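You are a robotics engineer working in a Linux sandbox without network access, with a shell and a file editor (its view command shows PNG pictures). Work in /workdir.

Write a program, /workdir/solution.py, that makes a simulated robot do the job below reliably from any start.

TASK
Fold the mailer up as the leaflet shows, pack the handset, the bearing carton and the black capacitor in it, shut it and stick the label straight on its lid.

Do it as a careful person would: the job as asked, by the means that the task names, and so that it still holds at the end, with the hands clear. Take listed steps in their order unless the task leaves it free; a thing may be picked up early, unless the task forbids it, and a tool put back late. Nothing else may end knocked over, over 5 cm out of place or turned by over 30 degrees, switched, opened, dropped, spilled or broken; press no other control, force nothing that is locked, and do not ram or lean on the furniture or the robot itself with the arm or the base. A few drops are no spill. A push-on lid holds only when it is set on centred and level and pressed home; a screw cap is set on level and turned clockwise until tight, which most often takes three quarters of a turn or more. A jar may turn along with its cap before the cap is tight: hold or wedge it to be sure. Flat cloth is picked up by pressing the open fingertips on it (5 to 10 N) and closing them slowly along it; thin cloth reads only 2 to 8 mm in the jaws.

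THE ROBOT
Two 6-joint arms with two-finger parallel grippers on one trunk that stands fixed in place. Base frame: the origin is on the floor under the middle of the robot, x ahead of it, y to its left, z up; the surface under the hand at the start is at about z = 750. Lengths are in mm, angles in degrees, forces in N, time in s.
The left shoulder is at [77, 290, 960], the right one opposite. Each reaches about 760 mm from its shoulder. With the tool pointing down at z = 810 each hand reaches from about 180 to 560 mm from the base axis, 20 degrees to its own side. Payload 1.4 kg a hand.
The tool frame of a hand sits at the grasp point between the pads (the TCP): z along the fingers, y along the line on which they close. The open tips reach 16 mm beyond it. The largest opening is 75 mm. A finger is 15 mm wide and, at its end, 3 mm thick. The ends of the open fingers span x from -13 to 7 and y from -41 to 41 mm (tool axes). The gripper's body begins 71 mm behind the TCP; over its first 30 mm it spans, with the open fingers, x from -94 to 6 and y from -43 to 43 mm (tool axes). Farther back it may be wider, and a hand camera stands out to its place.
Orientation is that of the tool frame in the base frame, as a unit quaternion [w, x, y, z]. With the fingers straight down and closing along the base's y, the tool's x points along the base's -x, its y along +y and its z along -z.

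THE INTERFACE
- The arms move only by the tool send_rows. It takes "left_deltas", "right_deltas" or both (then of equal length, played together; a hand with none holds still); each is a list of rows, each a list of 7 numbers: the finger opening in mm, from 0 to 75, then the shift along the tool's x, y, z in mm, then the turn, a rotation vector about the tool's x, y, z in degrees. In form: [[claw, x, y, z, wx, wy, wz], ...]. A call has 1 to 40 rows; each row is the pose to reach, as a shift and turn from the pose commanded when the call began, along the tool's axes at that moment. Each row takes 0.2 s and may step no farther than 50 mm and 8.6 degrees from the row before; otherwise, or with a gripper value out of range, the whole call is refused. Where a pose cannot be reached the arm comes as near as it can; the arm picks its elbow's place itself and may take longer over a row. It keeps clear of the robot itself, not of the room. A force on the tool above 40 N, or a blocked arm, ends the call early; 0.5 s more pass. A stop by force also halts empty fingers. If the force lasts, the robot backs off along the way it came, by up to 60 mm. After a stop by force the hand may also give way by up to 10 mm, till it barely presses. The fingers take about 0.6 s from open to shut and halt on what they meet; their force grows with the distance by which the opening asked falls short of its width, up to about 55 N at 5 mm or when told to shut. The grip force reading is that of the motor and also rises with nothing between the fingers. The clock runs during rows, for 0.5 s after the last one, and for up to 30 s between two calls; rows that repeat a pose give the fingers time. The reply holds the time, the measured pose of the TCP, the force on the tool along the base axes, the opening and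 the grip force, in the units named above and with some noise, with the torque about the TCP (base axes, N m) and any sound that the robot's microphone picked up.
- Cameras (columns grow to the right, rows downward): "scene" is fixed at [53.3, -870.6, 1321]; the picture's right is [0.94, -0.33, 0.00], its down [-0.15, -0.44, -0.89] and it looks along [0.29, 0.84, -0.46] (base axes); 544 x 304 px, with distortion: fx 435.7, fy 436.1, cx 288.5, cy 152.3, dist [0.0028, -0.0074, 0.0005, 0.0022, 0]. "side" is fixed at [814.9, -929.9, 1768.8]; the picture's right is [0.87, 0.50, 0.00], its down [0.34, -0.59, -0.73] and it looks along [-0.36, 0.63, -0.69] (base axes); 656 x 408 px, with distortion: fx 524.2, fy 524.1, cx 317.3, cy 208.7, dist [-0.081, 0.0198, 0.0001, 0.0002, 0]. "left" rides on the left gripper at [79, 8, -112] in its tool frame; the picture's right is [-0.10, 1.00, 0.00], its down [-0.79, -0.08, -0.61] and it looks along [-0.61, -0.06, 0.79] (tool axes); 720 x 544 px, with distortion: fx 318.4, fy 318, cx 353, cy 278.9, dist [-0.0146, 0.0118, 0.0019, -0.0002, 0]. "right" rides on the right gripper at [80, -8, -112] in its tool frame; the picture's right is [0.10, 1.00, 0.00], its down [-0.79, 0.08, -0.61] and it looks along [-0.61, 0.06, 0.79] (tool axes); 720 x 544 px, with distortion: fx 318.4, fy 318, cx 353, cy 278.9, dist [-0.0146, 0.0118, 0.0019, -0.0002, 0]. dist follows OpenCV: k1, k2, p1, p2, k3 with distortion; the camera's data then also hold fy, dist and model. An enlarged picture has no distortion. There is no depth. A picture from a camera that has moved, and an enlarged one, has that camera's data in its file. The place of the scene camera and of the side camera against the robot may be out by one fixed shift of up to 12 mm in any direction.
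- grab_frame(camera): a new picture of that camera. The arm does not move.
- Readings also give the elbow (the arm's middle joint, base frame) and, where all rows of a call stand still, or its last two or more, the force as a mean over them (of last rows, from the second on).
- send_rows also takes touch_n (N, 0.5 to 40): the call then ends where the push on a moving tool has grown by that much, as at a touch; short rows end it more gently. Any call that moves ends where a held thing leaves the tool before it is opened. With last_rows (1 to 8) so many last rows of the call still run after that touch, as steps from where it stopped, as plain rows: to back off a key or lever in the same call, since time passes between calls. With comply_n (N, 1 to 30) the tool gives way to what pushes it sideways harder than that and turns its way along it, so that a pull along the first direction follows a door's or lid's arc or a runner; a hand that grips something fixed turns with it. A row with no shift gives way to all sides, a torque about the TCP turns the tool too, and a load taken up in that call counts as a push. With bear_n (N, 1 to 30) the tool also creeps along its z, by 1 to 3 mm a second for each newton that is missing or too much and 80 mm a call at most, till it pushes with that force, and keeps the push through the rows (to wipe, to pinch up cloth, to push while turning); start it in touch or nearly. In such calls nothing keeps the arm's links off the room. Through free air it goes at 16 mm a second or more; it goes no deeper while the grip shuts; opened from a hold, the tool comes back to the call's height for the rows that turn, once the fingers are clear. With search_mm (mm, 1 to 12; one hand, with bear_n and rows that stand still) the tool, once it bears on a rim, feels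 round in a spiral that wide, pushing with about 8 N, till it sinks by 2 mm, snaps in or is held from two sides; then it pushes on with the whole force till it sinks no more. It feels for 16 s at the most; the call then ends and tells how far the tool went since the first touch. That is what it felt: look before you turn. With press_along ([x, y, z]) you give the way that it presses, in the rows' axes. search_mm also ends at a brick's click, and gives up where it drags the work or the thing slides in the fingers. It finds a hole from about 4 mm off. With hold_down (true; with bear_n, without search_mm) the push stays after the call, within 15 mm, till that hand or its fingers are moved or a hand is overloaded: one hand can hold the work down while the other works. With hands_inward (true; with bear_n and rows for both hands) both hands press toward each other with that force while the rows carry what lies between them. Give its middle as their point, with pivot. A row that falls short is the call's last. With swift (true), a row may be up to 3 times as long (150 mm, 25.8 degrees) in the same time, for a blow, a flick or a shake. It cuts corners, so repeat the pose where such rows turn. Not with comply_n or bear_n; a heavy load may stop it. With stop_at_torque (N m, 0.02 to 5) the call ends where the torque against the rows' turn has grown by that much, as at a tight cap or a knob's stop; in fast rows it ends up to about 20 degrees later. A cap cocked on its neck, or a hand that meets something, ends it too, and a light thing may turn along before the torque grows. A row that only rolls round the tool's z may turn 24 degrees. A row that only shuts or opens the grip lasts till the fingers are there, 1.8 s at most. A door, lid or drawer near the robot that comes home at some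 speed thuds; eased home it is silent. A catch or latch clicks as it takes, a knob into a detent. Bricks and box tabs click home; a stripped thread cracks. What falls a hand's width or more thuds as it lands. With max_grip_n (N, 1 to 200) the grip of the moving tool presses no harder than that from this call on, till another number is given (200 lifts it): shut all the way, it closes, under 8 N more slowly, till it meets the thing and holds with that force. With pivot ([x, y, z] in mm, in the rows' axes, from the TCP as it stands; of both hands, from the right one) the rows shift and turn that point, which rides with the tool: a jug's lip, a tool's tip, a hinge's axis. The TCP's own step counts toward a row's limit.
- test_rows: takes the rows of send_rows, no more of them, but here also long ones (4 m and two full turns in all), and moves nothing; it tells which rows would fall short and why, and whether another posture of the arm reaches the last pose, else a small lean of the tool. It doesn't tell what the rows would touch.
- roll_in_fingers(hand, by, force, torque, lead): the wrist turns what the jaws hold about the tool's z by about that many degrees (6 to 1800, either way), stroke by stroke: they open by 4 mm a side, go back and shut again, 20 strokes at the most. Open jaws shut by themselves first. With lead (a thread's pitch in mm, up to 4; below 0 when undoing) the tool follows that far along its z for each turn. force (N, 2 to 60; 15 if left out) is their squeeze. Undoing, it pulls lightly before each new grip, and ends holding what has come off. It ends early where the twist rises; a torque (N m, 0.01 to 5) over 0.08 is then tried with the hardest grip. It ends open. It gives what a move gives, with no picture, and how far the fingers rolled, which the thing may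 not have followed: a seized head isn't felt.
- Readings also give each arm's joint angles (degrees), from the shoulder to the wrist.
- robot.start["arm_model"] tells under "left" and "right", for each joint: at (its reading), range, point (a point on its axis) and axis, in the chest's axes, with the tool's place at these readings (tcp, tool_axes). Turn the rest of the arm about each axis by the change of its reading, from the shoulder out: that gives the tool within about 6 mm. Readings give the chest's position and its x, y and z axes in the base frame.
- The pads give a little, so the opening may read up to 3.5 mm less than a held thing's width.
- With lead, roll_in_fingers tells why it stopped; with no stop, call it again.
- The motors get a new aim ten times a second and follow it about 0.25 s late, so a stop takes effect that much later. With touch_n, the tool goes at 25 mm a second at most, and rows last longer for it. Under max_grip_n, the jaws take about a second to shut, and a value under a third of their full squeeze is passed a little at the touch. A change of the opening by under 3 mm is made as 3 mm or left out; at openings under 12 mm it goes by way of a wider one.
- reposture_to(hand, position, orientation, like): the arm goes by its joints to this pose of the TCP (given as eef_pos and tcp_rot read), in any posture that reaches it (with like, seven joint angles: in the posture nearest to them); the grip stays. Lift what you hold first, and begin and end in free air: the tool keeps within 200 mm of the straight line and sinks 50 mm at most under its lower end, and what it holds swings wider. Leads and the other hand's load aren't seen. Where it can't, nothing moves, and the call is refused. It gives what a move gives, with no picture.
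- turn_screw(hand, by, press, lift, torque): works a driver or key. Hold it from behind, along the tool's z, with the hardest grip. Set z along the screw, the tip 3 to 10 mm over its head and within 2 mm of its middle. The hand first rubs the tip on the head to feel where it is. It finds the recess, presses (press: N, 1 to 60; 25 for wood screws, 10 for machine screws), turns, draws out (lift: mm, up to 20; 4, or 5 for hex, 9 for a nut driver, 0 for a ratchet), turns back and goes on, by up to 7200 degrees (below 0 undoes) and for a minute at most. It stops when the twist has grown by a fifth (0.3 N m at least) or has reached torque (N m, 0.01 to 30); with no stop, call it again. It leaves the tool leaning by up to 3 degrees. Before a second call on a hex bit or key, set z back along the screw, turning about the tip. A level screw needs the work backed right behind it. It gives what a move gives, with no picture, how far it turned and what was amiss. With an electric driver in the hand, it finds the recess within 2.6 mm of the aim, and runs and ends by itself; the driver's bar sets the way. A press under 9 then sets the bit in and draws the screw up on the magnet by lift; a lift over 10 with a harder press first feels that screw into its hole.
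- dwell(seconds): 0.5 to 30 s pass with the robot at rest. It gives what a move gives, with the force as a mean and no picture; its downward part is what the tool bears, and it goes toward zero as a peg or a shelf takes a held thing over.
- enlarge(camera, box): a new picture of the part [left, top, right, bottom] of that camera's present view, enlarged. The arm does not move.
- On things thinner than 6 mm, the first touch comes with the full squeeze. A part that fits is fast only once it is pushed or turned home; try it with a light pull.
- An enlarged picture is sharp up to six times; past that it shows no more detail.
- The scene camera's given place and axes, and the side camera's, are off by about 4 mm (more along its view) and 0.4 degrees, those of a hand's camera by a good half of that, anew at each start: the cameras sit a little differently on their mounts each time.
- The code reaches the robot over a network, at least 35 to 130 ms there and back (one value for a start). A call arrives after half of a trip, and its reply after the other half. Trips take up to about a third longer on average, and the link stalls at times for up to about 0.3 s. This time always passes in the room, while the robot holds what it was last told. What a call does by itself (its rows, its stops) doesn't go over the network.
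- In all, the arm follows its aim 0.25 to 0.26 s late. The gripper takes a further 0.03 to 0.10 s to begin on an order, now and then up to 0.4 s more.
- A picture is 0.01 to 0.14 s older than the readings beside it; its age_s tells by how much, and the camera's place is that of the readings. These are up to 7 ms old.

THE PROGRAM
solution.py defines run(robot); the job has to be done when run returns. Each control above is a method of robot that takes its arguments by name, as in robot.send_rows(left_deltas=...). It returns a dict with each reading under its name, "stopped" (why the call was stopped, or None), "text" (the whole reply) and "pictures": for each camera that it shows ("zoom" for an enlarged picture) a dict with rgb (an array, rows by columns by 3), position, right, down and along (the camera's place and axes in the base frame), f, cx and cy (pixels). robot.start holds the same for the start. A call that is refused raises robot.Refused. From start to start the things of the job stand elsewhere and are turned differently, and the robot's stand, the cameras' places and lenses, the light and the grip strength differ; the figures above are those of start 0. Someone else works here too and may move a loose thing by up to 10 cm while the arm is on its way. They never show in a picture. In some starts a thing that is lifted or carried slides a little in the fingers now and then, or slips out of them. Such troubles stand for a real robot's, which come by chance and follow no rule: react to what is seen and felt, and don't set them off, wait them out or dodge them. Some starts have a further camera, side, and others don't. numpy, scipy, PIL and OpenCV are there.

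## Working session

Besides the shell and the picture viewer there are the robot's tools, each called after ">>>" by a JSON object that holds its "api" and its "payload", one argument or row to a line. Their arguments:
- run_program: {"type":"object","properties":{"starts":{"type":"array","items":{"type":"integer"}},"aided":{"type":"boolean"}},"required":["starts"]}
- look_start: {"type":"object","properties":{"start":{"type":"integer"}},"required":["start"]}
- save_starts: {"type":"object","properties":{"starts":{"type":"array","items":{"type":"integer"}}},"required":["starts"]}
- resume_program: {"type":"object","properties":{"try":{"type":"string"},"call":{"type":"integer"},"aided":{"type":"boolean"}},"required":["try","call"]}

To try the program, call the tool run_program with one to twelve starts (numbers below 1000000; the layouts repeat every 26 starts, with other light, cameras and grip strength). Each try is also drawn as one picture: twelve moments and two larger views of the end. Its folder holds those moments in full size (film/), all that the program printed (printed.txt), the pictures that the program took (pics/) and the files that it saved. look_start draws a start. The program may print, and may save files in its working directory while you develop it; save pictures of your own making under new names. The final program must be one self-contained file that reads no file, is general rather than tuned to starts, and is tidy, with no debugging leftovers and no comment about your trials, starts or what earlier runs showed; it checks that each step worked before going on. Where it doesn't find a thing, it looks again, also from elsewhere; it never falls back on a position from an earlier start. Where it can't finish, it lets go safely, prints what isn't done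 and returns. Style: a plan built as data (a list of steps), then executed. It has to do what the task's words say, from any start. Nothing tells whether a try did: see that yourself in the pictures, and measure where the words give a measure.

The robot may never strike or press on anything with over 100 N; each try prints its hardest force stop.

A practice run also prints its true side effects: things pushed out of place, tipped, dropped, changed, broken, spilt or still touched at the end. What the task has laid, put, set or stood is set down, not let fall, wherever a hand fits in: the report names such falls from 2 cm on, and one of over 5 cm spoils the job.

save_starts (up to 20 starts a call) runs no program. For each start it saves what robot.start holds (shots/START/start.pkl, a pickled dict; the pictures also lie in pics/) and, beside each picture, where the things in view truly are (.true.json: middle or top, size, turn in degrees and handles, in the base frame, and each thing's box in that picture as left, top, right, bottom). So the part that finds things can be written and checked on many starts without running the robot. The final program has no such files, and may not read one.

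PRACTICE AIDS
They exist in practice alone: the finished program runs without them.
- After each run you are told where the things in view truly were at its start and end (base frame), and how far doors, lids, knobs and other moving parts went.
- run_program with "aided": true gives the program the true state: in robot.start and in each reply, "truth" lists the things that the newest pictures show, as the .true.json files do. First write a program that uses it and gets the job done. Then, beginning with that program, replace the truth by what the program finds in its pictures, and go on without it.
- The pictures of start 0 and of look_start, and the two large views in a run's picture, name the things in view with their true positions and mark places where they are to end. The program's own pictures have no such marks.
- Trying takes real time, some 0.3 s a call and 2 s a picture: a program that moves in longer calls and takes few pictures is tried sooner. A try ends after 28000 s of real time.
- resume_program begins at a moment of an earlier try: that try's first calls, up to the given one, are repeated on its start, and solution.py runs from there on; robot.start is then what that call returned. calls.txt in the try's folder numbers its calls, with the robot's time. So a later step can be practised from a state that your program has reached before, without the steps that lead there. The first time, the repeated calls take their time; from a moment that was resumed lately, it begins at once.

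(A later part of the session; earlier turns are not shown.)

>>> {"api": "run_program", "payload": {
  "starts": [0],
  "aided": true
}}

```text
start 0: the program ran to its end; ended at 4 s after 15 calls; force stops 0; side effects: none; picture: runs/003_start0/film.png
truly, at the start (base frame, mm): mailer middle [337.0, -90.0, 763.0], turned -90.0 degrees; handset middle [257.0, 289.0, 770.0], turned 30.0 degrees; mailer inside top [341.0, -90.0, 764.0], turned -90.0 degrees; bearing carton middle [340.0, 298.0, 770.0], turned -171.0 degrees; black capacitor middle [414.0, 258.0, 771.0], turned 12.0 degrees; label middle [377.0, -410.0, 837.0], turned -90.0 degrees; mailer left inner wall middle [337.0, 93.0, 763.0], turned to -0.0 degrees (shut 90.0, open 0.0); mailer left wall top middle [337.0, 60.0, 763.0], turned to -0.0 degrees (shut 90.0, open 0.0); mailer left outer wall middle [337.0, 27.0, 763.0], turned to 0.0 degrees (shut 90.0, open 0.0); mailer left front ear middle [252.0, 18.0, 763.0], turned to -0.0 degrees (shut 90.0, open 0.0); mailer front wall middle [250.0, -90.0, 763.0], turned to 0.0 degrees (shut 90.0, open 0.0); mailer left back ear middle [422.0, 18.0, 763.0], turned to 0.0 degrees (shut 90.0, open 0.0); mailer right front ear middle [252.0, -198.0, 763.0], turned to -0.0 degrees (shut 90.0, open 0.0); mailer right outer wall middle [337.0, -207.0, 763.0], turned to 0.0 degrees (shut 90.0, open 0.0); mailer right wall top middle [337.0, -240.0, 763.0], turned to -0.0 degrees (shut 90.0, open 0.0); mailer back wall middle [424.0, -90.0, 763.0], turned to -0.0 degrees (shut 90.0, open 0.0)
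truly, at the end (base frame, mm): mailer middle [337.0, -90.0, 763.0], turned -90.0 degrees; handset middle [257.0, 289.0, 770.0], turned 30.0 degrees; mailer inside top [341.0, -90.0, 764.0], turned -90.0 degrees; bearing carton middle [340.0, 298.0, 770.0], turned -171.0 degrees; black capacitor middle [414.0, 258.0, 771.0], turned 12.0 degrees; label middle [377.0, -410.0, 837.0], turned -90.0 degrees; mailer left inner wall middle [337.0, 93.0, 763.0], turned to -0.0 degrees (shut 90.0, open 0.0); mailer left wall top middle [337.0, 60.0, 763.0], turned to -0.0 degrees (shut 90.0, open 0.0); mailer left outer wall middle [337.0, 27.0, 763.0], turned to 0.0 degrees (shut 90.0, open 0.0); mailer left front ear middle [252.0, 18.0, 763.0], turned to -0.0 degrees (shut 90.0, open 0.0); mailer left back ear middle [422.0, 18.0, 763.0], turned to 0.0 degrees (shut 90.0, open 0.0); mailer back wall middle [424.0, -90.0, 763.0], turned to -0.0 degrees (shut 90.0, open 0.0); packing board middle [419.0, -90.0, 756.0], turned -90.0 degrees; mailer right outer wall middle [337.0, -207.0, 763.0], turned to 0.0 degrees (shut 90.0, open 0.0); mailer front wall middle [250.0, -90.0, 763.0], turned to 0.0 degrees (shut 90.0, open 0.0); mailer right back ear middle [422.0, -198.0, 763.0], turned to 0.0 degrees (shut 90.0, open 0.0)
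truly, parts that move: mailer left inner wall turns from 90 (shut) to 0 (open) degrees: -0 at the start, -0 to -0 on the way, -0 at the end; mailer left wall top turns from 90 (shut) to 0 (open) degrees: -0 at the start, -0 to -0 on the way, -0 at the end; mailer left outer wall turns from 90 (shut) to 0 (open) degrees: 0 at the start, 0 to 0 on the way, 0 at the end; mailer left front ear turns from 90 (shut) to 0 (open) degrees: -0 at the start, -0 to -0 on the way, -0 at the end; mailer front wall turns from 90 (shut) to 0 (open) degrees: 0 at the start, 0 to 0 on the way, 0 at the end; mailer left back ear turns from 90 (shut) to 0 (open) degrees: 0 at the start, 0 to 0 on the way, 0 at the end; mailer right front ear turns from 90 (shut) to 0 (open) degrees: -0 at the start, -0 to -0 on the way, -0 at the end; mailer right outer wall turns from 90 (shut) to 0 (open) degrees: 0 at the start, 0 to 0 on the way, 0 at the end
0.0, -11.0, -4.0] degrees about the base axes)
clock: 3.6
left_eef_pos: [306.2, 126.7, 978.3]
left_tcp_rot: [-0.006, 0.002, 1.0, 0.003]
left_ft_force: [0.8, 0.2, 0.2]
left_ft_torque: [0.03, -0.03, 0.01]
left_gripper_width: 75.1
left_grip_force: 0.0
left_joint angles: [30.8, 15.2, 0.0, 87.8, 77.7, 89.9, 30.6]
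left_elbow: [137.0, 253.9, 1214.9]
right_eef_pos: [371.9, -99.7, 1019.8]
right_tcp_rot: [0.582, -0.003, 0.813, 0.002]
right_ft_force: [1.0, 2.7, 0.5]
right_ft_torque: [-0.01, 0.08, 0.02]
right_gripper_width: 75.1
right_grip_force: 0.1
right_joint angles: [49.7, -14.9, 0.0, 133.8, -1.3, 135.9, 20.6]
right_elbow: [29.0, -336.0, 1215.0]
right joints allow a turn about the tool's z of: [100.0, -140.0]
chest position: [-0.1, -0.1, 960.0]
chest axes: [[1.0, 0.0, 0.0], [0.0, 1.0, 0.0], [0.0, 0.0, 1.0]]
dict_keys(['stopped', 'text', 'clock', 'left_eef_pos', 'left_tcp_rot', 'left_ft_force', 'left_ft_torque', 'left_gripper_width', 'left_grip_force', 'left_joint angles', 'left_elbow', 'right_eef_pos', 'right_tcp_rot', 'right_ft_force', 'right_ft_torque', 'right_gripper_width', 'right_grip_force', 'right_joint angles', 'right_elbow', "right joints allow a turn about the tool's z of", 'chest position', 'chest axes', 'truth', 'pictures']) dict_keys([])
taken
(546, 720, 3) {'position': array([ 241.2, -108.1,  980.7]), 'right': array([-0.0383,  0.995 , -0.0918]), 'down': array([-0.3245,  0.0745,  0.9429]), 'along': array([0.9451, 0.0658, 0.3201]), 'f': 632.8, 'cx': 345.8, 'cy': 560.0, 'age_s': 0.041}
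(546, 720, 3) {'position': array([ 241.2, -108.1,  980.7]), 'right': array([-0.0383,  0.995 , -0.0918]), 'down': array([-0.3245,  0.0745,  0.9429]), 'along': array([0.9451, 0.0658, 0.3201]), 'f': 1260.3, 'cx': 690.4, 'cy': 1115.4, 'age_s': 0.041}
(546, 720, 3) {'position': array([ 241.2, -108.1,  980.7]), 'right': array([-0.0383,  0.995 , -0.0918]), 'down': array([-0.3245,  0.0746,  0.9429]), 'along': array([0.9451, 0.0658, 0.3201]), 'f': 1260.3, 'cx': -26.9, 'cy': 1115.4, 'age_s': 0.028}
(546, 720, 3) {'position': array([ 241.2, -108.1,  980.6]), 'right': array([-0.0383,  0.995 , -0.0918]), 'down': array([-0.3245,  0.0746,  0.9429]), 'along': array([0.9451, 0.0658, 0.32  ]), 'f': 1264.2, 'cx': 691.5, 'cy': 717.2, 'age_s': 0.037}
(546, 720, 3) {'position': array([ 241.2, -108.1,  980.6]), 'right': array([-0.0383,  0.995 , -0.0918]), 'down': array([-0.3245,  0.0746,  0.9429]), 'along': array([0.9451, 0.0658, 0.32  ]), 'f': 1263.4, 'cx': -27.7, 'cy': 717.1, 'age_s': 0.027}
```

```bash
cd /workdir && ls -R runs/003_start0 | head -60; grep -v -E '^(left|right)_|^chest' runs/003_start0/printed.txt | head -30 | cut -c1-600; cat runs/003_start0/calls.txt | cut -c1-150
```

```text
runs/003_start0:
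calls.txt
film
film.png
pics
printed.txt
r1.png
s1.png
solution.py
y0.png
y1.png
y2.png
y3.png
y4.png
z0.png
z1.png
z2.png
z3.png
z4.png

runs/003_start0/film:
00_0s.png
01_0s.png
02_0s.png
03_4s.png
04_4s.png
05_4s.png
06_4s.png
07_4s.png
08_4s.png
09_4s.png
10_4s.png
11_4s.png

runs/003_start0/pics:
000_left.json
000_left.png
000_right.json
000_right.png
000_scene.json
000_scene.png
000_side.json
000_side.png
001_zoom.json
001_zoom.png
002_zoom.json
002_zoom.png
003_zoom.json
003_zoom.png
004_zoom.json
004_zoom.png
005_zoom.json
005_zoom.png
009_right.json
009_right.png
010_scene.json
010_scene.png
011_zoom.json
011_zoom.png
012_zoom.json
['Refused', '_answer', '_n', 'start']
(307, 544, 3)
(307, 544, 3)
(307, 544, 3)
(307, 544, 3)
(307, 544, 3)
3.85 times; it has an f, cx and cy of its own
every row is in reach
right hand would fall short: row 2, 3, 4 (row 2: joint 4 at its end (1 is at the shoulder); short by 2.0 mm and 7.0 degrees; no clear posture reaches the last pose from here; it does with the tool turned by [10.0, -11.0, -4.0] degrees about the base axes)
clock: 3.6
right joints allow a turn about the tool's z of: [100.0, -140.0]
dict_keys(['stopped', 'text', 'clock', 'left_eef_pos', 'left_tcp_rot', 'left_ft_force', 'left_ft_torque', 'left_gripper_width', 'left_grip_force', 'left_joint angles', 'left_elbow', 'right_eef_pos', 'right_tcp_rot', 'right_ft_force', 'right_ft_torque', 'right_gripper_width', 'right_grip_force', 'right_joint angles', 'right_elbow', "right joints allow a turn about the tool's z of", 'chest position', 'chest axes', 'truth', 'pictures']) dict_keys([])
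taken
(546, 720, 3) {'position': array([ 241.2, -108.1,  980.7]), 'right': array([-0.0383,  0.995 , -0.0918]), 'down': array([-0.3245,  0.0745,  0.9429]), 'along': array([0.9451, 0.0658, 0.3201]), 'f': 632.8, 'cx': 345.8, 'cy': 560.0, 'age_s': 0.041}
(546, 720, 3) {'position': array([ 241.2, -108.1,  980.7]), 'right': array([-0.0383,  0.995 , -0.0918]), 'down': array([-0.3245,  0.0745,  0.9429]), 'along': array([0.9451, 0.0658, 0.3201]), 'f': 1260.3, 'cx': 690.4, 'cy': 1115.4, 'age_s': 0.041}
(546, 720, 3) {'position': array([ 241.2, -108.1,  980.7]), 'right': array([-0.0383,  0.995 , -0.0918]), 'down': array([-0.3245,  0.0746,  0.9429]), 'along': array([0.9451, 0.0658, 0.3201]), 'f': 1260.3, 'cx': -26.9, 'cy': 1115.4, 'age_s': 0.028}
(546, 720, 3) {'position': array([ 241.2, -108.1,  980.6]), 'right': array([-0.0383,  0.995 , -0.0918]), 'down': array([-0.3245,  0.0746,  0.9429]), 'along': array([0.9451, 0.0658, 0.32  ]), 'f': 1264.2, 'cx': 691.5, 'cy': 717.2, 'age_s': 0.037}
(546, 720, 3) {'position': array([ 241.2, -108.1,  980.6]), 'right': array([-0.0383,  0.995 , -0.0918]), 'down': array([-0.3245,  0.0746,  0.9429]), 'along': array([0.9451, 0.0658, 0.32  ]), 'f': 1263.4, 'cx': -27.7, 'cy': 717.1, 'age_s': 0.027}
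1 0.1 s enlarge
2 0.2 s enlarge
3 0.3 s enlarge
4 0.4 s enlarge
5 0.5 s enlarge
6 0.6 s test_rows
7 0.6 s test_rows
8 3.6 s send_rows
9 3.7 s grab_frame
10 3.8 s grab_frame
11 3.9 s enlarge
12 4.0 s enlarge
13 4.1 s enlarge
14 4.2 s enlarge
15 4.3 s enlarge
```

View /workdir/runs/003_start0/z0.png

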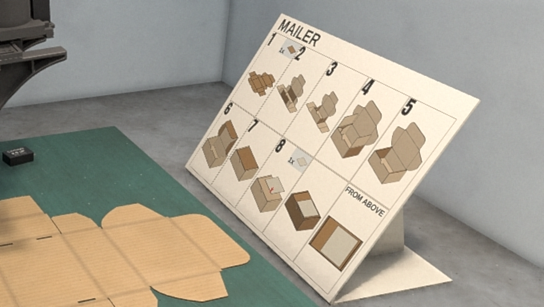

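View /workdir/runs/003_start0/r1.png

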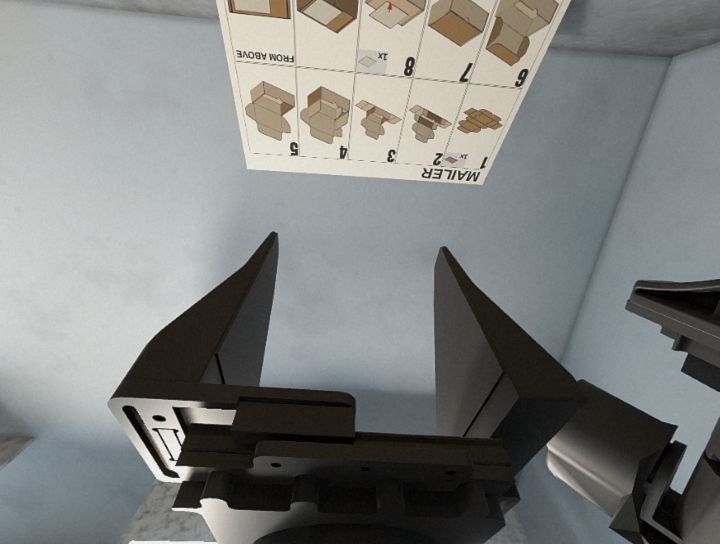

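```bash
cd /workdir && cat > solution.py <<'E'
import numpy as np, cv2, pickle
from scipy.spatial.transform import Rotation as Rot
def R_of(q): return Rot.from_quat([q[1],q[2],q[3],q[0]]).as_matrix()
def save(n,p): cv2.imwrite(n+'.png', p['rgb'][:,:,::-1])
DOWN=np.diag([-1.,1,-1])
def run(robot):
    s=robot.start
    cmd={h:(np.array(s[h+'_eef_pos']),R_of(s[h+'_tcp_rot'])) for h in ('left','right')}
    def go(h,p,R,g=75):
        p0,R0=cmd[h]
        d=R0.T@(np.array(p)-p0); w=Rot.from_matrix(R0.T@R).as_rotvec(degrees=True)
        n=int(max(np.linalg.norm(d)/25,np.linalg.norm(w)/6))+1
        rows=[[g,*(d*k/n),*(w*k/n)] for k in range(1,n+1)]
        r=robot.send_rows(**{h+'_deltas':rows}); cmd[h]=(np.array(p,float),R)
        return r
    go('left',[250,300,1000],DOWN)
    R=Rot.from_euler('y',-20,degrees=True).as_matrix()@DOWN
    r=go('right',[560,-90,1030],Rot.from_euler('y',-35,degrees=True).as_matrix()@DOWN)
    r=robot.grab_frame(camera='right'); save('r1',r['pictures']['right'])
    for i,b in enumerate([[170,0,550,280]]+[[x,y,x+130,y+100] for y in (30,110,190) for x in (180,295,410)]):
        r=robot.enlarge(camera='right',box=b)
        save('y%d'%i,r['pictures']['zoom'])
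    r=go('right',[400,-90,1050],DOWN)
    r=robot.grab_frame(camera='right'); save('r2',r['pictures']['right'])
    r=go('right',[480,-90,1020],Rot.from_euler('y',10,degrees=True).as_matrix()@DOWN)
    r=robot.grab_frame(camera='right'); save('r3',r['pictures']['right'])
    for i,b in enumerate([[250,100,450,250],[330,100,544,250],[200,140,380,280]]):
        r=robot.enlarge(camera='scene',box=b)
        save('z%d'%i,r['pictures']['zoom'])
E
```

```text
(no output)
```

>>> {"api": "run_program", "payload": {
  "starts": [0]
}}

```text
start 0: the program ran to its end; ended at 9 s after 20 calls; force stops 0; side effects: none; picture: runs/004_start0/film.png
truly, at the start (base frame, mm): mailer middle [337.0, -90.0, 763.0], turned -90.0 degrees; handset middle [257.0, 289.0, 770.0], turned 30.0 degrees; mailer inside top [341.0, -90.0, 764.0], turned -90.0 degrees; bearing carton middle [340.0, 298.0, 770.0], turned -171.0 degrees; black capacitor middle [414.0, 258.0, 771.0], turned 12.0 degrees; label middle [377.0, -410.0, 837.0], turned -90.0 degrees; mailer left inner wall middle [337.0, 93.0, 763.0], turned to -0.0 degrees (shut 90.0, open 0.0); mailer left wall top middle [337.0, 60.0, 763.0], turned to -0.0 degrees (shut 90.0, open 0.0); mailer left outer wall middle [337.0, 27.0, 763.0], turned to 0.0 degrees (shut 90.0, open 0.0); mailer left front ear middle [252.0, 18.0, 763.0], turned to -0.0 degrees (shut 90.0, open 0.0); mailer front wall middle [250.0, -90.0, 763.0], turned to 0.0 degrees (shut 90.0, open 0.0); mailer left back ear middle [422.0, 18.0, 763.0], turned to 0.0 degrees (shut 90.0, open 0.0); mailer right front ear middle [252.0, -198.0, 763.0], turned to -0.0 degrees (shut 90.0, open 0.0); mailer right outer wall middle [337.0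, -207.0, 763.0], turned to 0.0 degrees (shut 90.0, open 0.0); mailer right wall top middle [337.0, -240.0, 763.0], turned to -0.0 degrees (shut 90.0, open 0.0); mailer back wall middle [424.0, -90.0, 763.0], turned to -0.0 degrees (shut 90.0, open 0.0)
truly, at the end (base frame, mm): mailer middle [337.0, -90.0, 763.0], turned -90.0 degrees; handset middle [257.0, 289.0, 770.0], turned 30.0 degrees; mailer inside top [341.0, -90.0, 764.0], turned -90.0 degrees; bearing carton middle [340.0, 298.0, 770.0], turned -171.0 degrees; black capacitor middle [414.0, 258.0, 771.0], turned 12.0 degrees; label middle [377.0, -410.0, 837.0], turned -90.0 degrees; mailer tuck flap middle [593.0, -90.0, 763.0], turned to -0.0 degrees (shut 90.0, open 0.0); mailer lid middle [510.0, -90.0, 763.0], turned to -0.0 degrees (shut 90.0, open 0.0); mailer leaflet middle [770.0, -63.0, 883.0], turned -93.0 degrees; mailer right lid wing middle [511.0, -191.0, 763.0], turned to 0.0 degrees (shut 90.0, open 0.0); mailer left lid wing middle [511.0, 11.0, 763.0], turned to 0.0 degrees (shut 90.0, open 0.0); mailer back wall middle [424.0, -90.0, 763.0], turned to -0.0 degrees (shut 90.0, open 0.0); packing board middle [419.0, -90.0, 756.0], turned -90.0 degrees; mailer left inner wall middle [337.0, 93.0, 763.0], turned to -0.0 degrees (shut 90.0, open 0.0); mailer right back ear middle [422.0, -198.0, 763.0], turned to 0.0 degrees (shut 90.0, open 0.0); mailer left back ear middle [422.0, 18.0, 763.0], turned to 0.0 degrees (shut 90.0, open 0.0)
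truly, parts that move: mailer left inner wall turns from 90 (shut) to 0 (open) degrees: -0 at the start, -0 to -0 on the way, -0 at the end; mailer left wall top turns from 90 (shut) to 0 (open) degrees: -0 at the start, -0 to -0 on the way, -0 at the end; mailer left outer wall turns from 90 (shut) to 0 (open) degrees: 0 at the start, 0 to 0 on the way, 0 at the end; mailer left front ear turns from 90 (shut) to 0 (open) degrees: -0 at the start, -0 to -0 on the way, -0 at the end; mailer front wall turns from 90 (shut) to 0 (open) degrees: 0 at the start, 0 to 0 on the way, 0 at the end; mailer left back ear turns from 90 (shut) to 0 (open) degrees: 0 at the start, 0 to 0 on the way, 0 at the end; mailer right front ear turns from 90 (shut) to 0 (open) degrees: -0 at the start, -0 to -0 on the way, -0 at the end; mailer right outer wall turns from 90 (shut) to 0 (open) degrees: 0 at the start, 0 to 0 on the way, 0 at the end
```

View /workdir/runs/004_start0/r1.png

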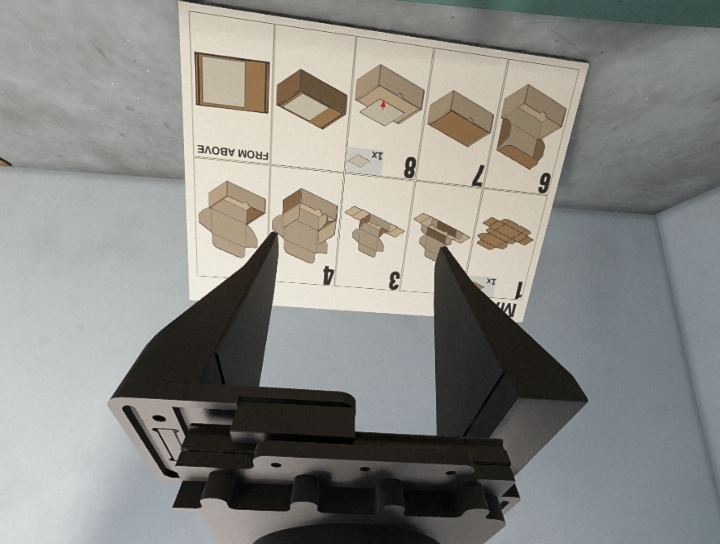

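```bash
cd /workdir/runs/004_start0 && python3 -c "
import cv2, numpy as np
ims=[cv2.resize(cv2.imread(f'y{i}.png'),(540,410)) for i in range(1,10)]
m=np.vstack([np.hstack(ims[i:i+3]) for i in range(0,9,3)])
cv2.imwrite('../../dev/m.png',m[::-1,::-1])
"
```

```text
(no output)
```

View /workdir/dev/m.png

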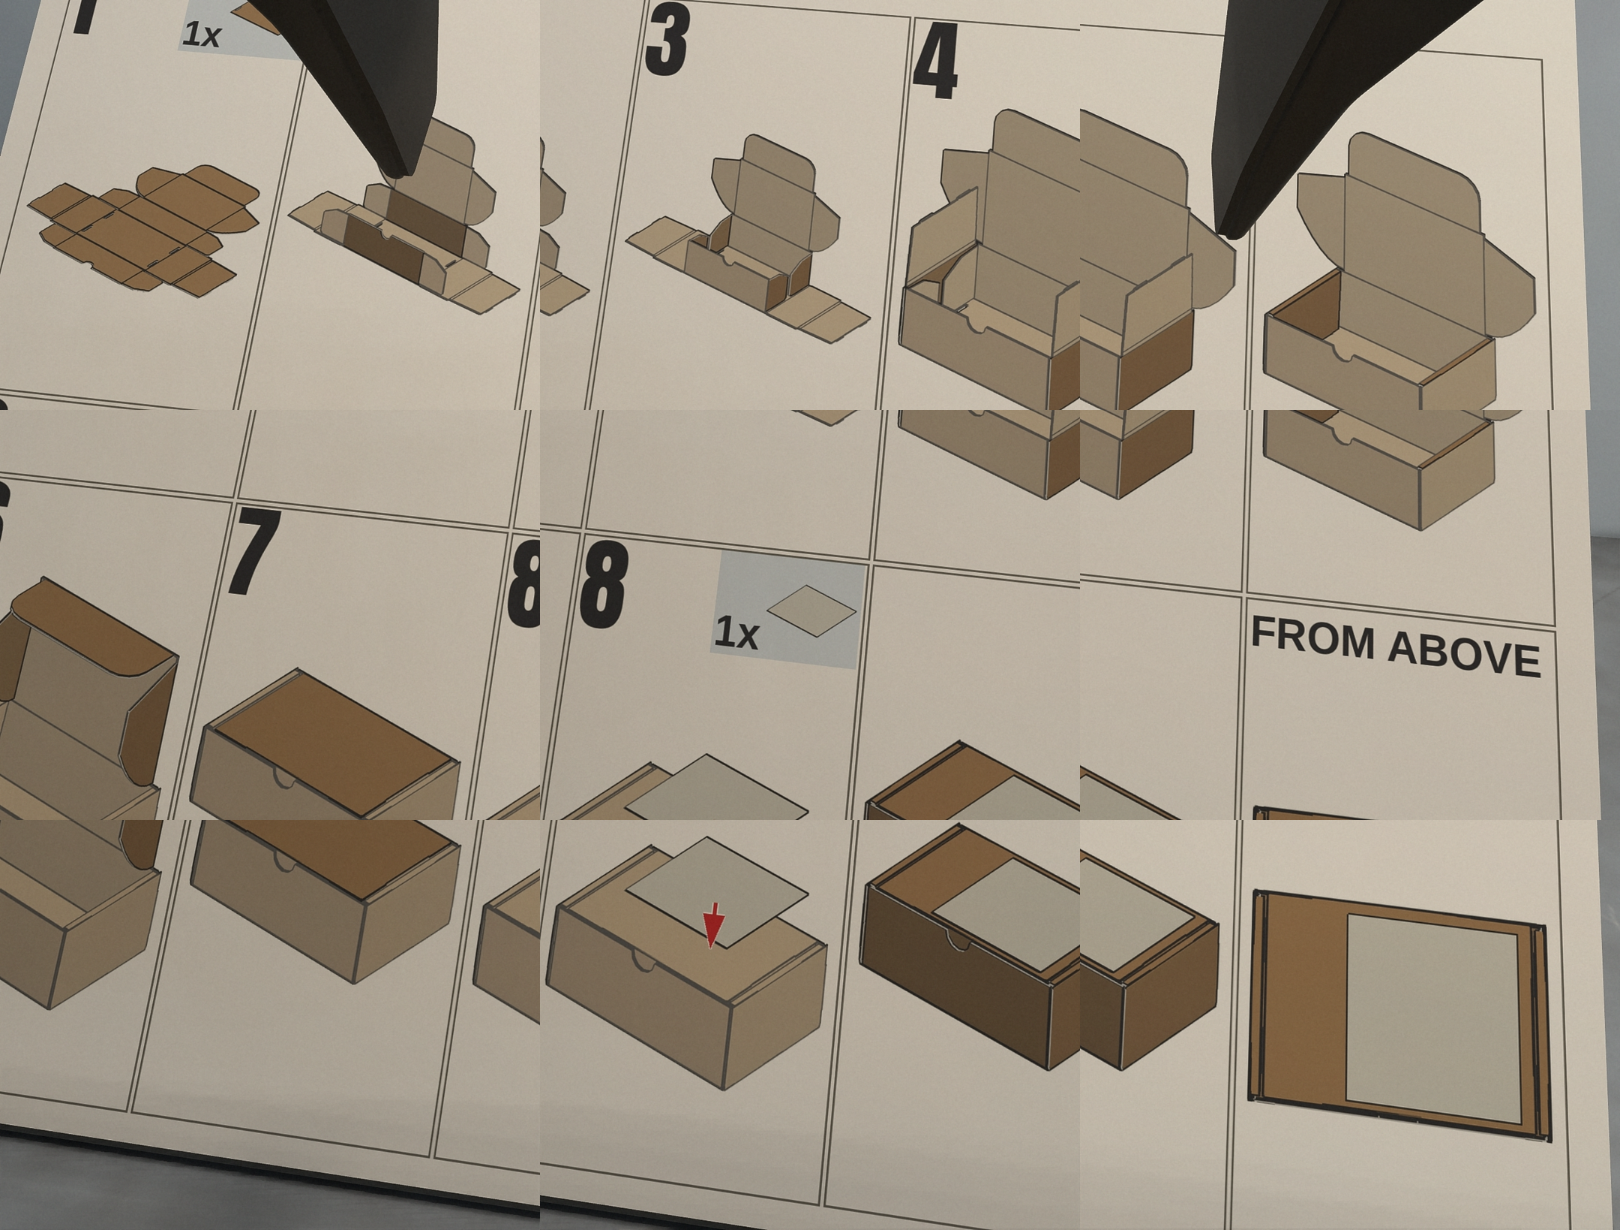

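```bash
cd /workdir && python3 -c "import mujoco" ; pip list 2>/dev/null | head -40 | tr '\n' ';' | tr -s ' '; which gcc g++ cc; cat > dev/geo.py <<'E'
import json, glob, numpy as np, collections
D=collections.defaultdict(list)
for s in range(26):
    T={}
    for f in glob.glob(f'shots/{s}/pics/*.true.json'):
        for t in json.load(open(f))['things']: T[t['name']]=t
    m=T['mailer']; a=np.radians(m['yaw']+90); R=np.array([[np.cos(a),-np.sin(a),0],[np.sin(a),np.cos(a),0],[0,0,1]]); c=np.array(m['centre'])
    for n,t in T.items():
        if n.startswith('mailer ') and 'pivot' in t:
            D[n].append(np.r_[R.T@(np.array(t['centre'])-c),R.T@(np.array(t['pivot'])-c),R.T@(np.array(t['handles'][0])-c) if 'handles' in t else [0,0,0], R.T@np.array(t['axis']), t['shut_open']])
        elif n in('mailer leaflet','packing board','label feeder'):
            l=np.array(T['label']['centre']); D[n].append(np.r_[np.array(t['centre'])-l,t['size'],t['yaw']])
np.set_printoptions(precision=1,suppress=True,linewidth=200)
for n,v in sorted(D.items()): print(n,len(v),np.mean(v,0))
print(np.array(D['mailer leaflet']))
E
python3 dev/geo.py
```

```text
label feeder 11 [ 33.   0. -38. 120. 118.  75. -90.]
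mailer back wall 11 [87.   0.1  0.  56.   0.1  0.   0.   0.   0.   0.  -1.   0.  90.   0. ]
mailer front wall 19 [-86.9  -0.    0.  -56.   -0.    0.    0.    0.    0.   -0.    1.    0.   90.    0. ]
mailer left back ear 12 [ 85.1 108.1   0.   87.1  83.5   0.   81.2 127.4   0.    1.    0.    0.   90.    0. ]
mailer left front ear 18 [-85.1 108.    0.  -87.9  83.6   0.  -81.9 127.5   0.    1.    0.    0.   90.    0. ]
mailer left inner wall 21 [ -0.  183.    0.   -0.  152.9   0.   -0.1 206.    0.    1.    0.    0.   90.    0. ]
mailer left lid wing 4 [173.9 100.7   0.  172.1  77.8   0.  185.3 123.6   0.    1.    0.    0.   90.    0. ]
mailer left outer wall 18 [ -0.  116.9   0.   -0.1  86.    0.    0.    0.    0.    1.    0.    0.   90.    0. ]
mailer left wall top 19 [  0.  150.    0.   -0.  147.9   0.    0.    0.    0.    1.    0.    0.   90.    0. ]
mailer lid 2 [172.9   0.5   0.  117.9   0.3   0.    0.    0.    0.    0.   -1.    0.   90.    0. ]
mailer right back ear 11 [  85.1 -108.     0.    87.6  -83.     0.    81.6 -127.     0.    -1.    -0.     0.    90.     0. ]
mailer right front ear 24 [ -85.1 -108.1    0.   -87.4  -83.1    0.   -81.4 -127.1    0.    -1.    -0.     0.    90.     0. ]
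mailer right inner wall 21 [   0.  -183.     0.     0.1 -152.5    0.     0.1 -206.     0.    -1.    -0.     0.    90.     0. ]
mailer right lid wing 1 [ 175.2  -99.4    0.   172.5  -76.3    0.   186.3 -122.3    0.    -1.    -0.     0.    90.     0. ]
mailer right outer wall 20 [   0.  -116.9    0.     0.   -86.     0.     0.     0.     0.    -1.    -0.     0.    90.     0. ]
mailer right wall top 22 [   0.  -150.     0.     0.1 -148.     0.     0.     0.     0.    -1.    -0.     0.    90.     0. ]
packing board 7 [ 42. 320. -81. 880. 440.  12. -90.]
[]which: no gcc in (/usr/local/sbin:/usr/local/bin:/usr/sbin:/usr/bin:/sbin:/bin)
which: no g++ in (/usr/local/sbin:/usr/local/bin:/usr/sbin:/usr/bin:/sbin:/bin)
which: no cc in (/usr/local/sbin:/usr/local/bin:/usr/sbin:/usr/bin:/sbin:/bin)
```

View /workdir/runs/004_start0/r3.png

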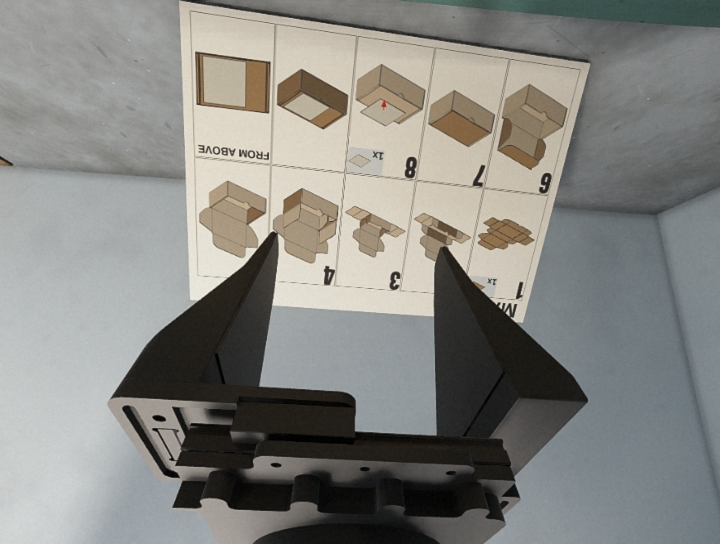

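```bash
cd /workdir/runs/004_start0 && cat calls.txt | tr '\n' ';'; cat printed.txt; ls pics | tr '\n' ' '; for f in pics/*right.json; do echo $f; cat $f | cut -c1-170; echo; done; md5sum r*.png
```

```text
1 2.2 s send_rows;2 5.4 s send_rows;3 5.5 s grab_frame;4 5.6 s enlarge;5 5.7 s enlarge;6 5.8 s enlarge;7 5.9 s enlarge;8 6.0 s enlarge;9 6.1 s enlarge;10 6.2 s enlarge;11 6.3 s enlarge;12 6.4 s enlarge;13 6.5 s enlarge;14 7.3 s send_rows;15 7.4 s grab_frame;16 8.2 s send_rows;17 8.3 s grab_frame;18 8.4 s enlarge;19 8.5 s enlarge;20 8.6 s enlarge;000_left.json 000_left.png 000_right.json 000_right.png 000_scene.json 000_scene.png 000_side.json 000_side.png 004_right.json 004_right.png 005_zoom.json 005_zoom.png 006_zoom.json 006_zoom.png 007_zoom.json 007_zoom.png 008_zoom.json 008_zoom.png 009_zoom.json 009_zoom.png 010_zoom.json 010_zoom.png 011_zoom.json 011_zoom.png 012_zoom.json 012_zoom.png 013_zoom.json 013_zoom.png 014_zoom.json 014_zoom.png 016_right.json 016_right.png 018_right.json 018_right.png 019_zoom.json 019_zoom.png 020_zoom.json 020_zoom.png 021_zoom.json 021_zoom.png pics/000_right.json
{"position": [173.3, -110.2, 1134.7], "right": [-0.1005, 0.995, 0.0025], "down": [0.7919, 0.0785, 0.6056], "along": [0.6023, 0.0629, -0.7957], "f": 318.4, "cx": 353.0, "c

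pics/004_right.json
{"position": [427.1, -98.0, 1077.8], "right": [-0.0807, 0.9957, -0.0466], "down": [0.2862, 0.0679, 0.9558], "along": [0.9547, 0.0638, -0.2904], "f": 318.4, "cx": 353.0, "

pics/016_right.json
{"position": [427.6, -98.9, 1077.9], "right": [-0.0787, 0.9958, -0.0475], "down": [0.2862, 0.0682, 0.9558], "along": [0.955, 0.0616, -0.2903], "f": 318.4, "cx": 353.0, "c

pics/018_right.json
{"position": [427.6, -98.9, 1077.9], "right": [-0.0787, 0.9958, -0.0476], "down": [0.2862, 0.0682, 0.9557], "along": [0.955, 0.0616, -0.2904], "f": 318.4, "cx": 353.0, "c

dc4a9aee1055c9831925d1ac1f49ea8f  r1.png
4ff781f90a3f16c6b485cc6cc31bca2b  r2.png
1cf8d7e5faca80a26c7fc5ec40f3c8cf  r3.png
```

```bash
cd /workdir
cat > solution.py <<'E'
import numpy as np, cv2, pickle
from scipy.spatial.transform import Rotation as Rot
def R_of(q): return Rot.from_quat([q[1],q[2],q[3],q[0]]).as_matrix()
def save(n,p): cv2.imwrite(n+'.png', p['rgb'][:,:,::-1]); pickle.dump(p,open(n+'.pkl','wb'))
DOWN=np.diag([-1.,1,-1])
def run(robot):
    s=robot.start
    cmd={h:(np.array(s[h+'_eef_pos']),R_of(s[h+'_tcp_rot'])) for h in ('left','right')}
    def go(h,p,R,g=75):
        p0,R0=cmd[h]
        d=R0.T@(np.array(p)-p0); w=Rot.from_matrix(R0.T@R).as_rotvec(degrees=True)
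        n=int(max(np.linalg.norm(d)/25,np.linalg.norm(w)/6))+1
        rows=[[g,*(d*k/n),*(w*k/n)] for k in range(1,n+1)]
        r=robot.send_rows(**{h+'_deltas':rows}); cmd[h]=(np.array(p,float),R)
        print(h,p,r['stopped'],r['text'].split('clock')[0],r[h+'_eef_pos'],r[h+'_joint angles'],r[h+'_ft_force'])
        return r
    E=lambda a:Rot.from_euler('y',a,degrees=True).as_matrix()@DOWN
    go('left',[250,300,1000],DOWN)
    r=go('right',[400,-90,1020],E(20))
    r=robot.grab_frame(camera='right'); save('r2',r['pictures']['right']); pickle.dump(r['truth'],open('t2.pkl','wb'))
    r=go('right',[300,-90,960],E(20))
    r=robot.grab_frame(camera='right'); save('r3',r['pictures']['right']); pickle.dump(r['truth'],open('t3.pkl','wb'))
    r=go('right',[480,-90,930],E(15))
    r=robot.grab_frame(camera='right'); save('r4',r['pictures']['right']); pickle.dump(r['truth'],open('t4.pkl','wb'))
    for i,b in enumerate([[250,100,450,250],[330,100,544,250],[200,140,380,280]]):
        r=robot.enlarge(camera='scene',box=b)
        save('z%d'%i,r['pictures']['zoom'])
    r=go('right',[560,-90,1030],E(-35))
    r=go('right',[400,-90,1050],DOWN)
E
```

```text
(no output)
```

>>> {"api": "run_program", "payload": {
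  "starts": [0],
  "aided": true
}}

```text
start 0: the program ran to its end; ended at 12 s after 12 calls; force stops 0; side effects: none; picture: runs/005_start0/film.png
truly, at the start (base frame, mm): mailer middle [337.0, -90.0, 763.0], turned -90.0 degrees; handset middle [257.0, 289.0, 770.0], turned 30.0 degrees; mailer inside top [341.0, -90.0, 764.0], turned -90.0 degrees; bearing carton middle [340.0, 298.0, 770.0], turned -171.0 degrees; black capacitor middle [414.0, 258.0, 771.0], turned 12.0 degrees; label middle [377.0, -410.0, 837.0], turned -90.0 degrees; mailer left inner wall middle [337.0, 93.0, 763.0], turned to -0.0 degrees (shut 90.0, open 0.0); mailer left wall top middle [337.0, 60.0, 763.0], turned to -0.0 degrees (shut 90.0, open 0.0); mailer left outer wall middle [337.0, 27.0, 763.0], turned to 0.0 degrees (shut 90.0, open 0.0); mailer left front ear middle [252.0, 18.0, 763.0], turned to -0.0 degrees (shut 90.0, open 0.0); mailer front wall middle [250.0, -90.0, 763.0], turned to 0.0 degrees (shut 90.0, open 0.0); mailer left back ear middle [422.0, 18.0, 763.0], turned to 0.0 degrees (shut 90.0, open 0.0); mailer right front ear middle [252.0, -198.0, 763.0], turned to -0.0 degrees (shut 90.0, open 0.0); mailer right outer wall middle [337.0, -207.0, 763.0], turned to 0.0 degrees (shut 90.0, open 0.0); mailer right wall top middle [337.0, -240.0, 763.0], turned to -0.0 degrees (shut 90.0, open 0.0); mailer back wall middle [424.0, -90.0, 763.0], turned to -0.0 degrees (shut 90.0, open 0.0)
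truly, at the end (base frame, mm): mailer middle [337.0, -90.0, 763.0], turned -90.0 degrees; handset middle [257.0, 289.0, 770.0], turned 30.0 degrees; mailer inside top [341.0, -90.0, 764.0], turned -90.0 degrees; bearing carton middle [340.0, 298.0, 770.0], turned -171.0 degrees; black capacitor middle [414.0, 258.0, 771.0], turned 12.0 degrees; label middle [377.0, -410.0, 837.0], turned -90.0 degrees; mailer front wall middle [250.0, -90.0, 763.0], turned to 0.0 degrees (shut 90.0, open 0.0); mailer right front ear middle [252.0, -198.0, 763.0], turned to -0.0 degrees (shut 90.0, open 0.0); mailer left front ear middle [252.0, 18.0, 763.0], turned to -0.0 degrees (shut 90.0, open 0.0); mailer right outer wall middle [337.0, -207.0, 763.0], turned to 0.0 degrees (shut 90.0, open 0.0); mailer left outer wall middle [337.0, 27.0, 763.0], turned to 0.0 degrees (shut 90.0, open 0.0); mailer left inner wall middle [337.0, 93.0, 763.0], turned to -0.0 degrees (shut 90.0, open 0.0); mailer right wall top middle [337.0, -240.0, 763.0], turned to -0.0 degrees (shut 90.0, open 0.0); mailer back wall middle [424.0, -90.0, 763.0], turned to -0.0 degrees (shut 90.0, open 0.0); packing board middle [419.0, -90.0, 756.0], turned -90.0 degrees; mailer left wall top middle [337.0, 60.0, 763.0], turned to -0.0 degrees (shut 90.0, open 0.0)
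truly, parts that move: mailer left inner wall turns from 90 (shut) to 0 (open) degrees: -0 at the start, -0 to -0 on the way, -0 at the end; mailer left wall top turns from 90 (shut) to 0 (open) degrees: -0 at the start, -0 to -0 on the way, -0 at the end; mailer left outer wall turns from 90 (shut) to 0 (open) degrees: 0 at the start, 0 to 0 on the way, 0 at the end; mailer left front ear turns from 90 (shut) to 0 (open) degrees: -0 at the start, -0 to -0 on the way, -0 at the end; mailer front wall turns from 90 (shut) to 0 (open) degrees: 0 at the start, 0 to 0 on the way, 0 at the end; mailer left back ear turns from 90 (shut) to 0 (open) degrees: 0 at the start, 0 to 0 on the way, 0 at the end; mailer right front ear turns from 90 (shut) to 0 (open) degrees: -0 at the start, -0 to -0 on the way, -0 at the end; mailer right outer wall turns from 90 (shut) to 0 (open) degrees: 0 at the start, 0 to 0 on the way, 0 at the end
left [250, 300, 1000] None  [252.1, 301.0, 999.9] [0.0, -7.7, 0.0, 107.3, 80.5, 90.4, 0.2] [0.9, -2.1, 0.1]
right [400, -90, 1020] None  [265.7, -101.9, 1020.8] [37.7, 12.5, 0.0, 81.8, 87.4, 88.5, 37.7] [-3.2, -2.3, -2.8]
right [300, -90, 960] None  [192.4, -102.7, 932.5] [47.2, 1.2, 0.0, 114.7, 65.9, 88.4, 47.0] [1.9, 0.0, 0.8]
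right [480, -90, 930] None  [371.2, -100.1, 960.4] [29.7, 28.2, 0.0, 73.3, 75.9, 90.8, 29.9] [-3.9, -2.2, -1.2]
right [560, -90, 1030] None  [418.7, -101.4, 1075.4] [37.7, 0.5, 0.0, 93.8, 40.7, 118.5, 26.1] [0.0, -0.2, 0.8]
right [400, -90, 1050] None  [261.3, -101.4, 1048.4] [45.8, -0.4, 0.0, 88.4, 79.5, 102.5, 44.5] [-0.9, -1.9, -1.1]
```

```bash
cd /workdir && cat > dev/arm0.py <<'E'
import pickle, numpy as np
from scipy.spatial.transform import Rotation as Rot
np.set_printoptions(precision=2,suppress=True,linewidth=200)
for s in (0,1,9):
  st=pickle.load(open(f'shots/{s}/start.pkl','rb'))
  for h in ('left','right'):
    m=st['arm_model'][h]; idx=[0,1,3,4,5,6]
    P=np.array(m['point'])[idx]; A=np.array(m['axis'])[idx]; q=np.array(m['at'])[idx]
    tcp=np.array(m['tcp']); Rt=np.array(m['tool_axes']).T
    q0=np.array([0,0,90,90,90,0.])
    for i in range(6):
        R=Rot.from_rotvec(A[i]/np.linalg.norm(A[i])*(q0[i]-q[i]),degrees=True).as_matrix()
        P[i+1:]=(P[i+1:]-P[i])@R.T+P[i]; A[i+1:]=A[i+1:]@R.T; tcp=R@(tcp-P[i])+P[i]; Rt=R@Rt
    print(s,h,P.ravel(),tcp); 
    if s==0: print(A.ravel(),Rt.T.ravel())
for s in range(0,26,3):
  st=pickle.load(open(f'shots/{s}/start.pkl','rb'))
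  print(s,st['left_eef_pos'],st['right_eef_pos'],st['left_tcp_rot'],[(c,st['pictures'][c]['rgb'].shape[:2],st['pictures'][c]['f']) for c in ('scene','side','left','right')],st['pictures']['scene']['position'],st['pictures']['side']['position'])
E
python3 dev/arm0.py; cd runs/005_start0; python3 -c "
import cv2, numpy as np
cv2.imwrite('../../dev/m.png',np.vstack([np.hstack([cv2.imread('r3.png'),cv2.imread('r4.png')]),cv2.resize(np.hstack([cv2.imread('z0.png'),cv2.imread('z2.png')]),(1440,540))]))"
```

```text
0 left [ 60.   300.   -40.9   80.05 299.97   0.    79.97 300.03 264.02 324.94 300.   323.93 364.45 300.05 249.95 325.   300.05 214.73] [280.92 300.02  83.67]
[ 0.  0. -1. -0.  1.  0. -0.  1.  0. -0.  1.  0.  1.  0. -0.  0. -0.  1.] [-1. -0.  0. -0.  1. -0. -0.  0. -1.]
0 right [  60.   -300.    -40.9    79.95 -299.98   -0.     80.03 -300.01  264.02  325.05 -299.95  324.01  364.55 -299.96  249.97  325.   -299.98  214.7 ] [ 281.   -299.98   83.7 ]
[ 0.  0.  1. -0.  1.  0. -0.  1. -0. -0.  1. -0. -1. -0.  0. -0.  0. -1.] [-1. -0.  0. -0.  1.  0. -0.  0. -1.]
1 left [ 60.   300.   -40.9   80.04 299.97   0.    79.99 299.96 264.02 325.02 299.97 323.94 364.58 300.02 249.95 325.   300.01 214.74] [281.08 300.05  83.67]
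1 right [  60.   -300.    -40.9    79.98 -299.98   -0.     80.04 -299.94  264.02  325.01 -299.99  323.99  364.56 -300.01  249.94  325.06 -300.    214.69] [ 281.02 -299.99   83.63]
9 left [ 60.   300.   -40.9   80.01 300.03   0.    80.02 299.97 263.97 324.96 299.99 323.97 364.49 300.   249.97 325.03 299.98 214.67] [280.98 300.05  83.71]
9 right [  60.   -300.    -40.9    79.98 -299.93    0.     80.   -299.98  263.99  325.   -299.98  323.95  364.57 -300.03  249.98  324.97 -300.    214.65] [ 281.   -299.98   83.69]
0 [306.1, 126.6, 978.3] [251.5, -102.2, 1022.5] [-0.006, 0.002, 1.0, 0.003] [('scene', (304, 544), 435.7), ('side', (408, 656), 524.2), ('left', (544, 720), 318.4), ('right', (544, 720), 318.4)] [  53.3 -870.6 1321. ] [ 814.9 -929.9 1768.8]
3 [341.9, 195.1, 978.8] [284.0, -430.3, 975.6] [0.001, 0.001, 1.0, -0.004] [('scene', (304, 544), 435.7), ('side', (408, 656), 524.2), ('left', (544, 720), 318.4), ('right', (544, 720), 318.4)] [ 658.4 -907.1 1151.3] [-200.4 -706.  1925.4]
6 [299.9, 297.2, 1025.8] [309.5, -370.6, 972.8] [0.001, 0.0, 1.0, 0.002] [('scene', (304, 544), 435.7), ('side', (408, 656), 404.3), ('left', (544, 720), 318.4), ('right', (544, 720), 318.4)] [ 905.9 -710.7 1198.3] [ 142.3 -477.4 1692.4]
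9 [298.3, 256.7, 1006.7] [293.6, -411.8, 975.7] [0.001, 0.0, 1.0, -0.005] [('scene', (304, 544), 435.7), ('side', (408, 656), 443.8), ('left', (544, 720), 318.4), ('right', (544, 720), 318.4)] [  -46.9 -1126.1  1172.2] [ 267.8 -538.3 1657.7]
12 [306.5, 129.3, 979.0] [337.8, -204.9, 979.2] [0.0, 0.002, 1.0, -0.004] [('scene', (304, 544), 435.7), ('side', (408, 656), 524.2), ('left', (544, 720), 318.4), ('right', (544, 720), 318.4)] [ 170.8 -940.9 1194.6] [ -538.5 -1176.7  1762.2]
15 [290.3, 167.9, 1016.2] [314.5, -115.5, 979.2] [0.006, 0.0, 1.0, -0.001] [('scene', (304, 544), 435.7), ('side', (408, 656), 389.0), ('left', (544, 720), 318.4), ('right', (544, 720), 318.4)] [  36.7 -866.  1131.6] [ 908.  -259.1 1662.1]
18 [296.7, 258.0, 978.0] [265.1, -66.8, 978.6] [-0.003, 0.0, 1.0, -0.003] [('scene', (304, 544), 435.7), ('side', (408, 656), 399.4), ('left', (544, 720), 318.4), ('right', (544, 720), 318.4)] [  39.9 -747.9 1173.9] [ 916.7  -96.5 1607. ]
21 [300.0, 251.8, 977.7] [269.4, -32.9, 979.1] [-0.009, 0.0, 1.0, -0.002] [('scene', (304, 544), 435.7), ('side', (408, 656), 524.2), ('left', (544, 720), 318.4), ('right', (544, 720), 318.4)] [ 219.4 -814.6 1120.6] [ 864.3 -572.6 1922.4]
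24 [227.2, 504.3, 978.0] [289.8, -417.8, 975.5] [-0.001, -0.001, 1.0, 0.006] [('scene', (304, 544), 435.7), ('side', (408, 656), 397.0), ('left', (544, 720), 318.4), ('right', (544, 720), 318.4)] [   39.3 -1180.5  1147.8] [ 163.3 -595.9 1591.7]
```

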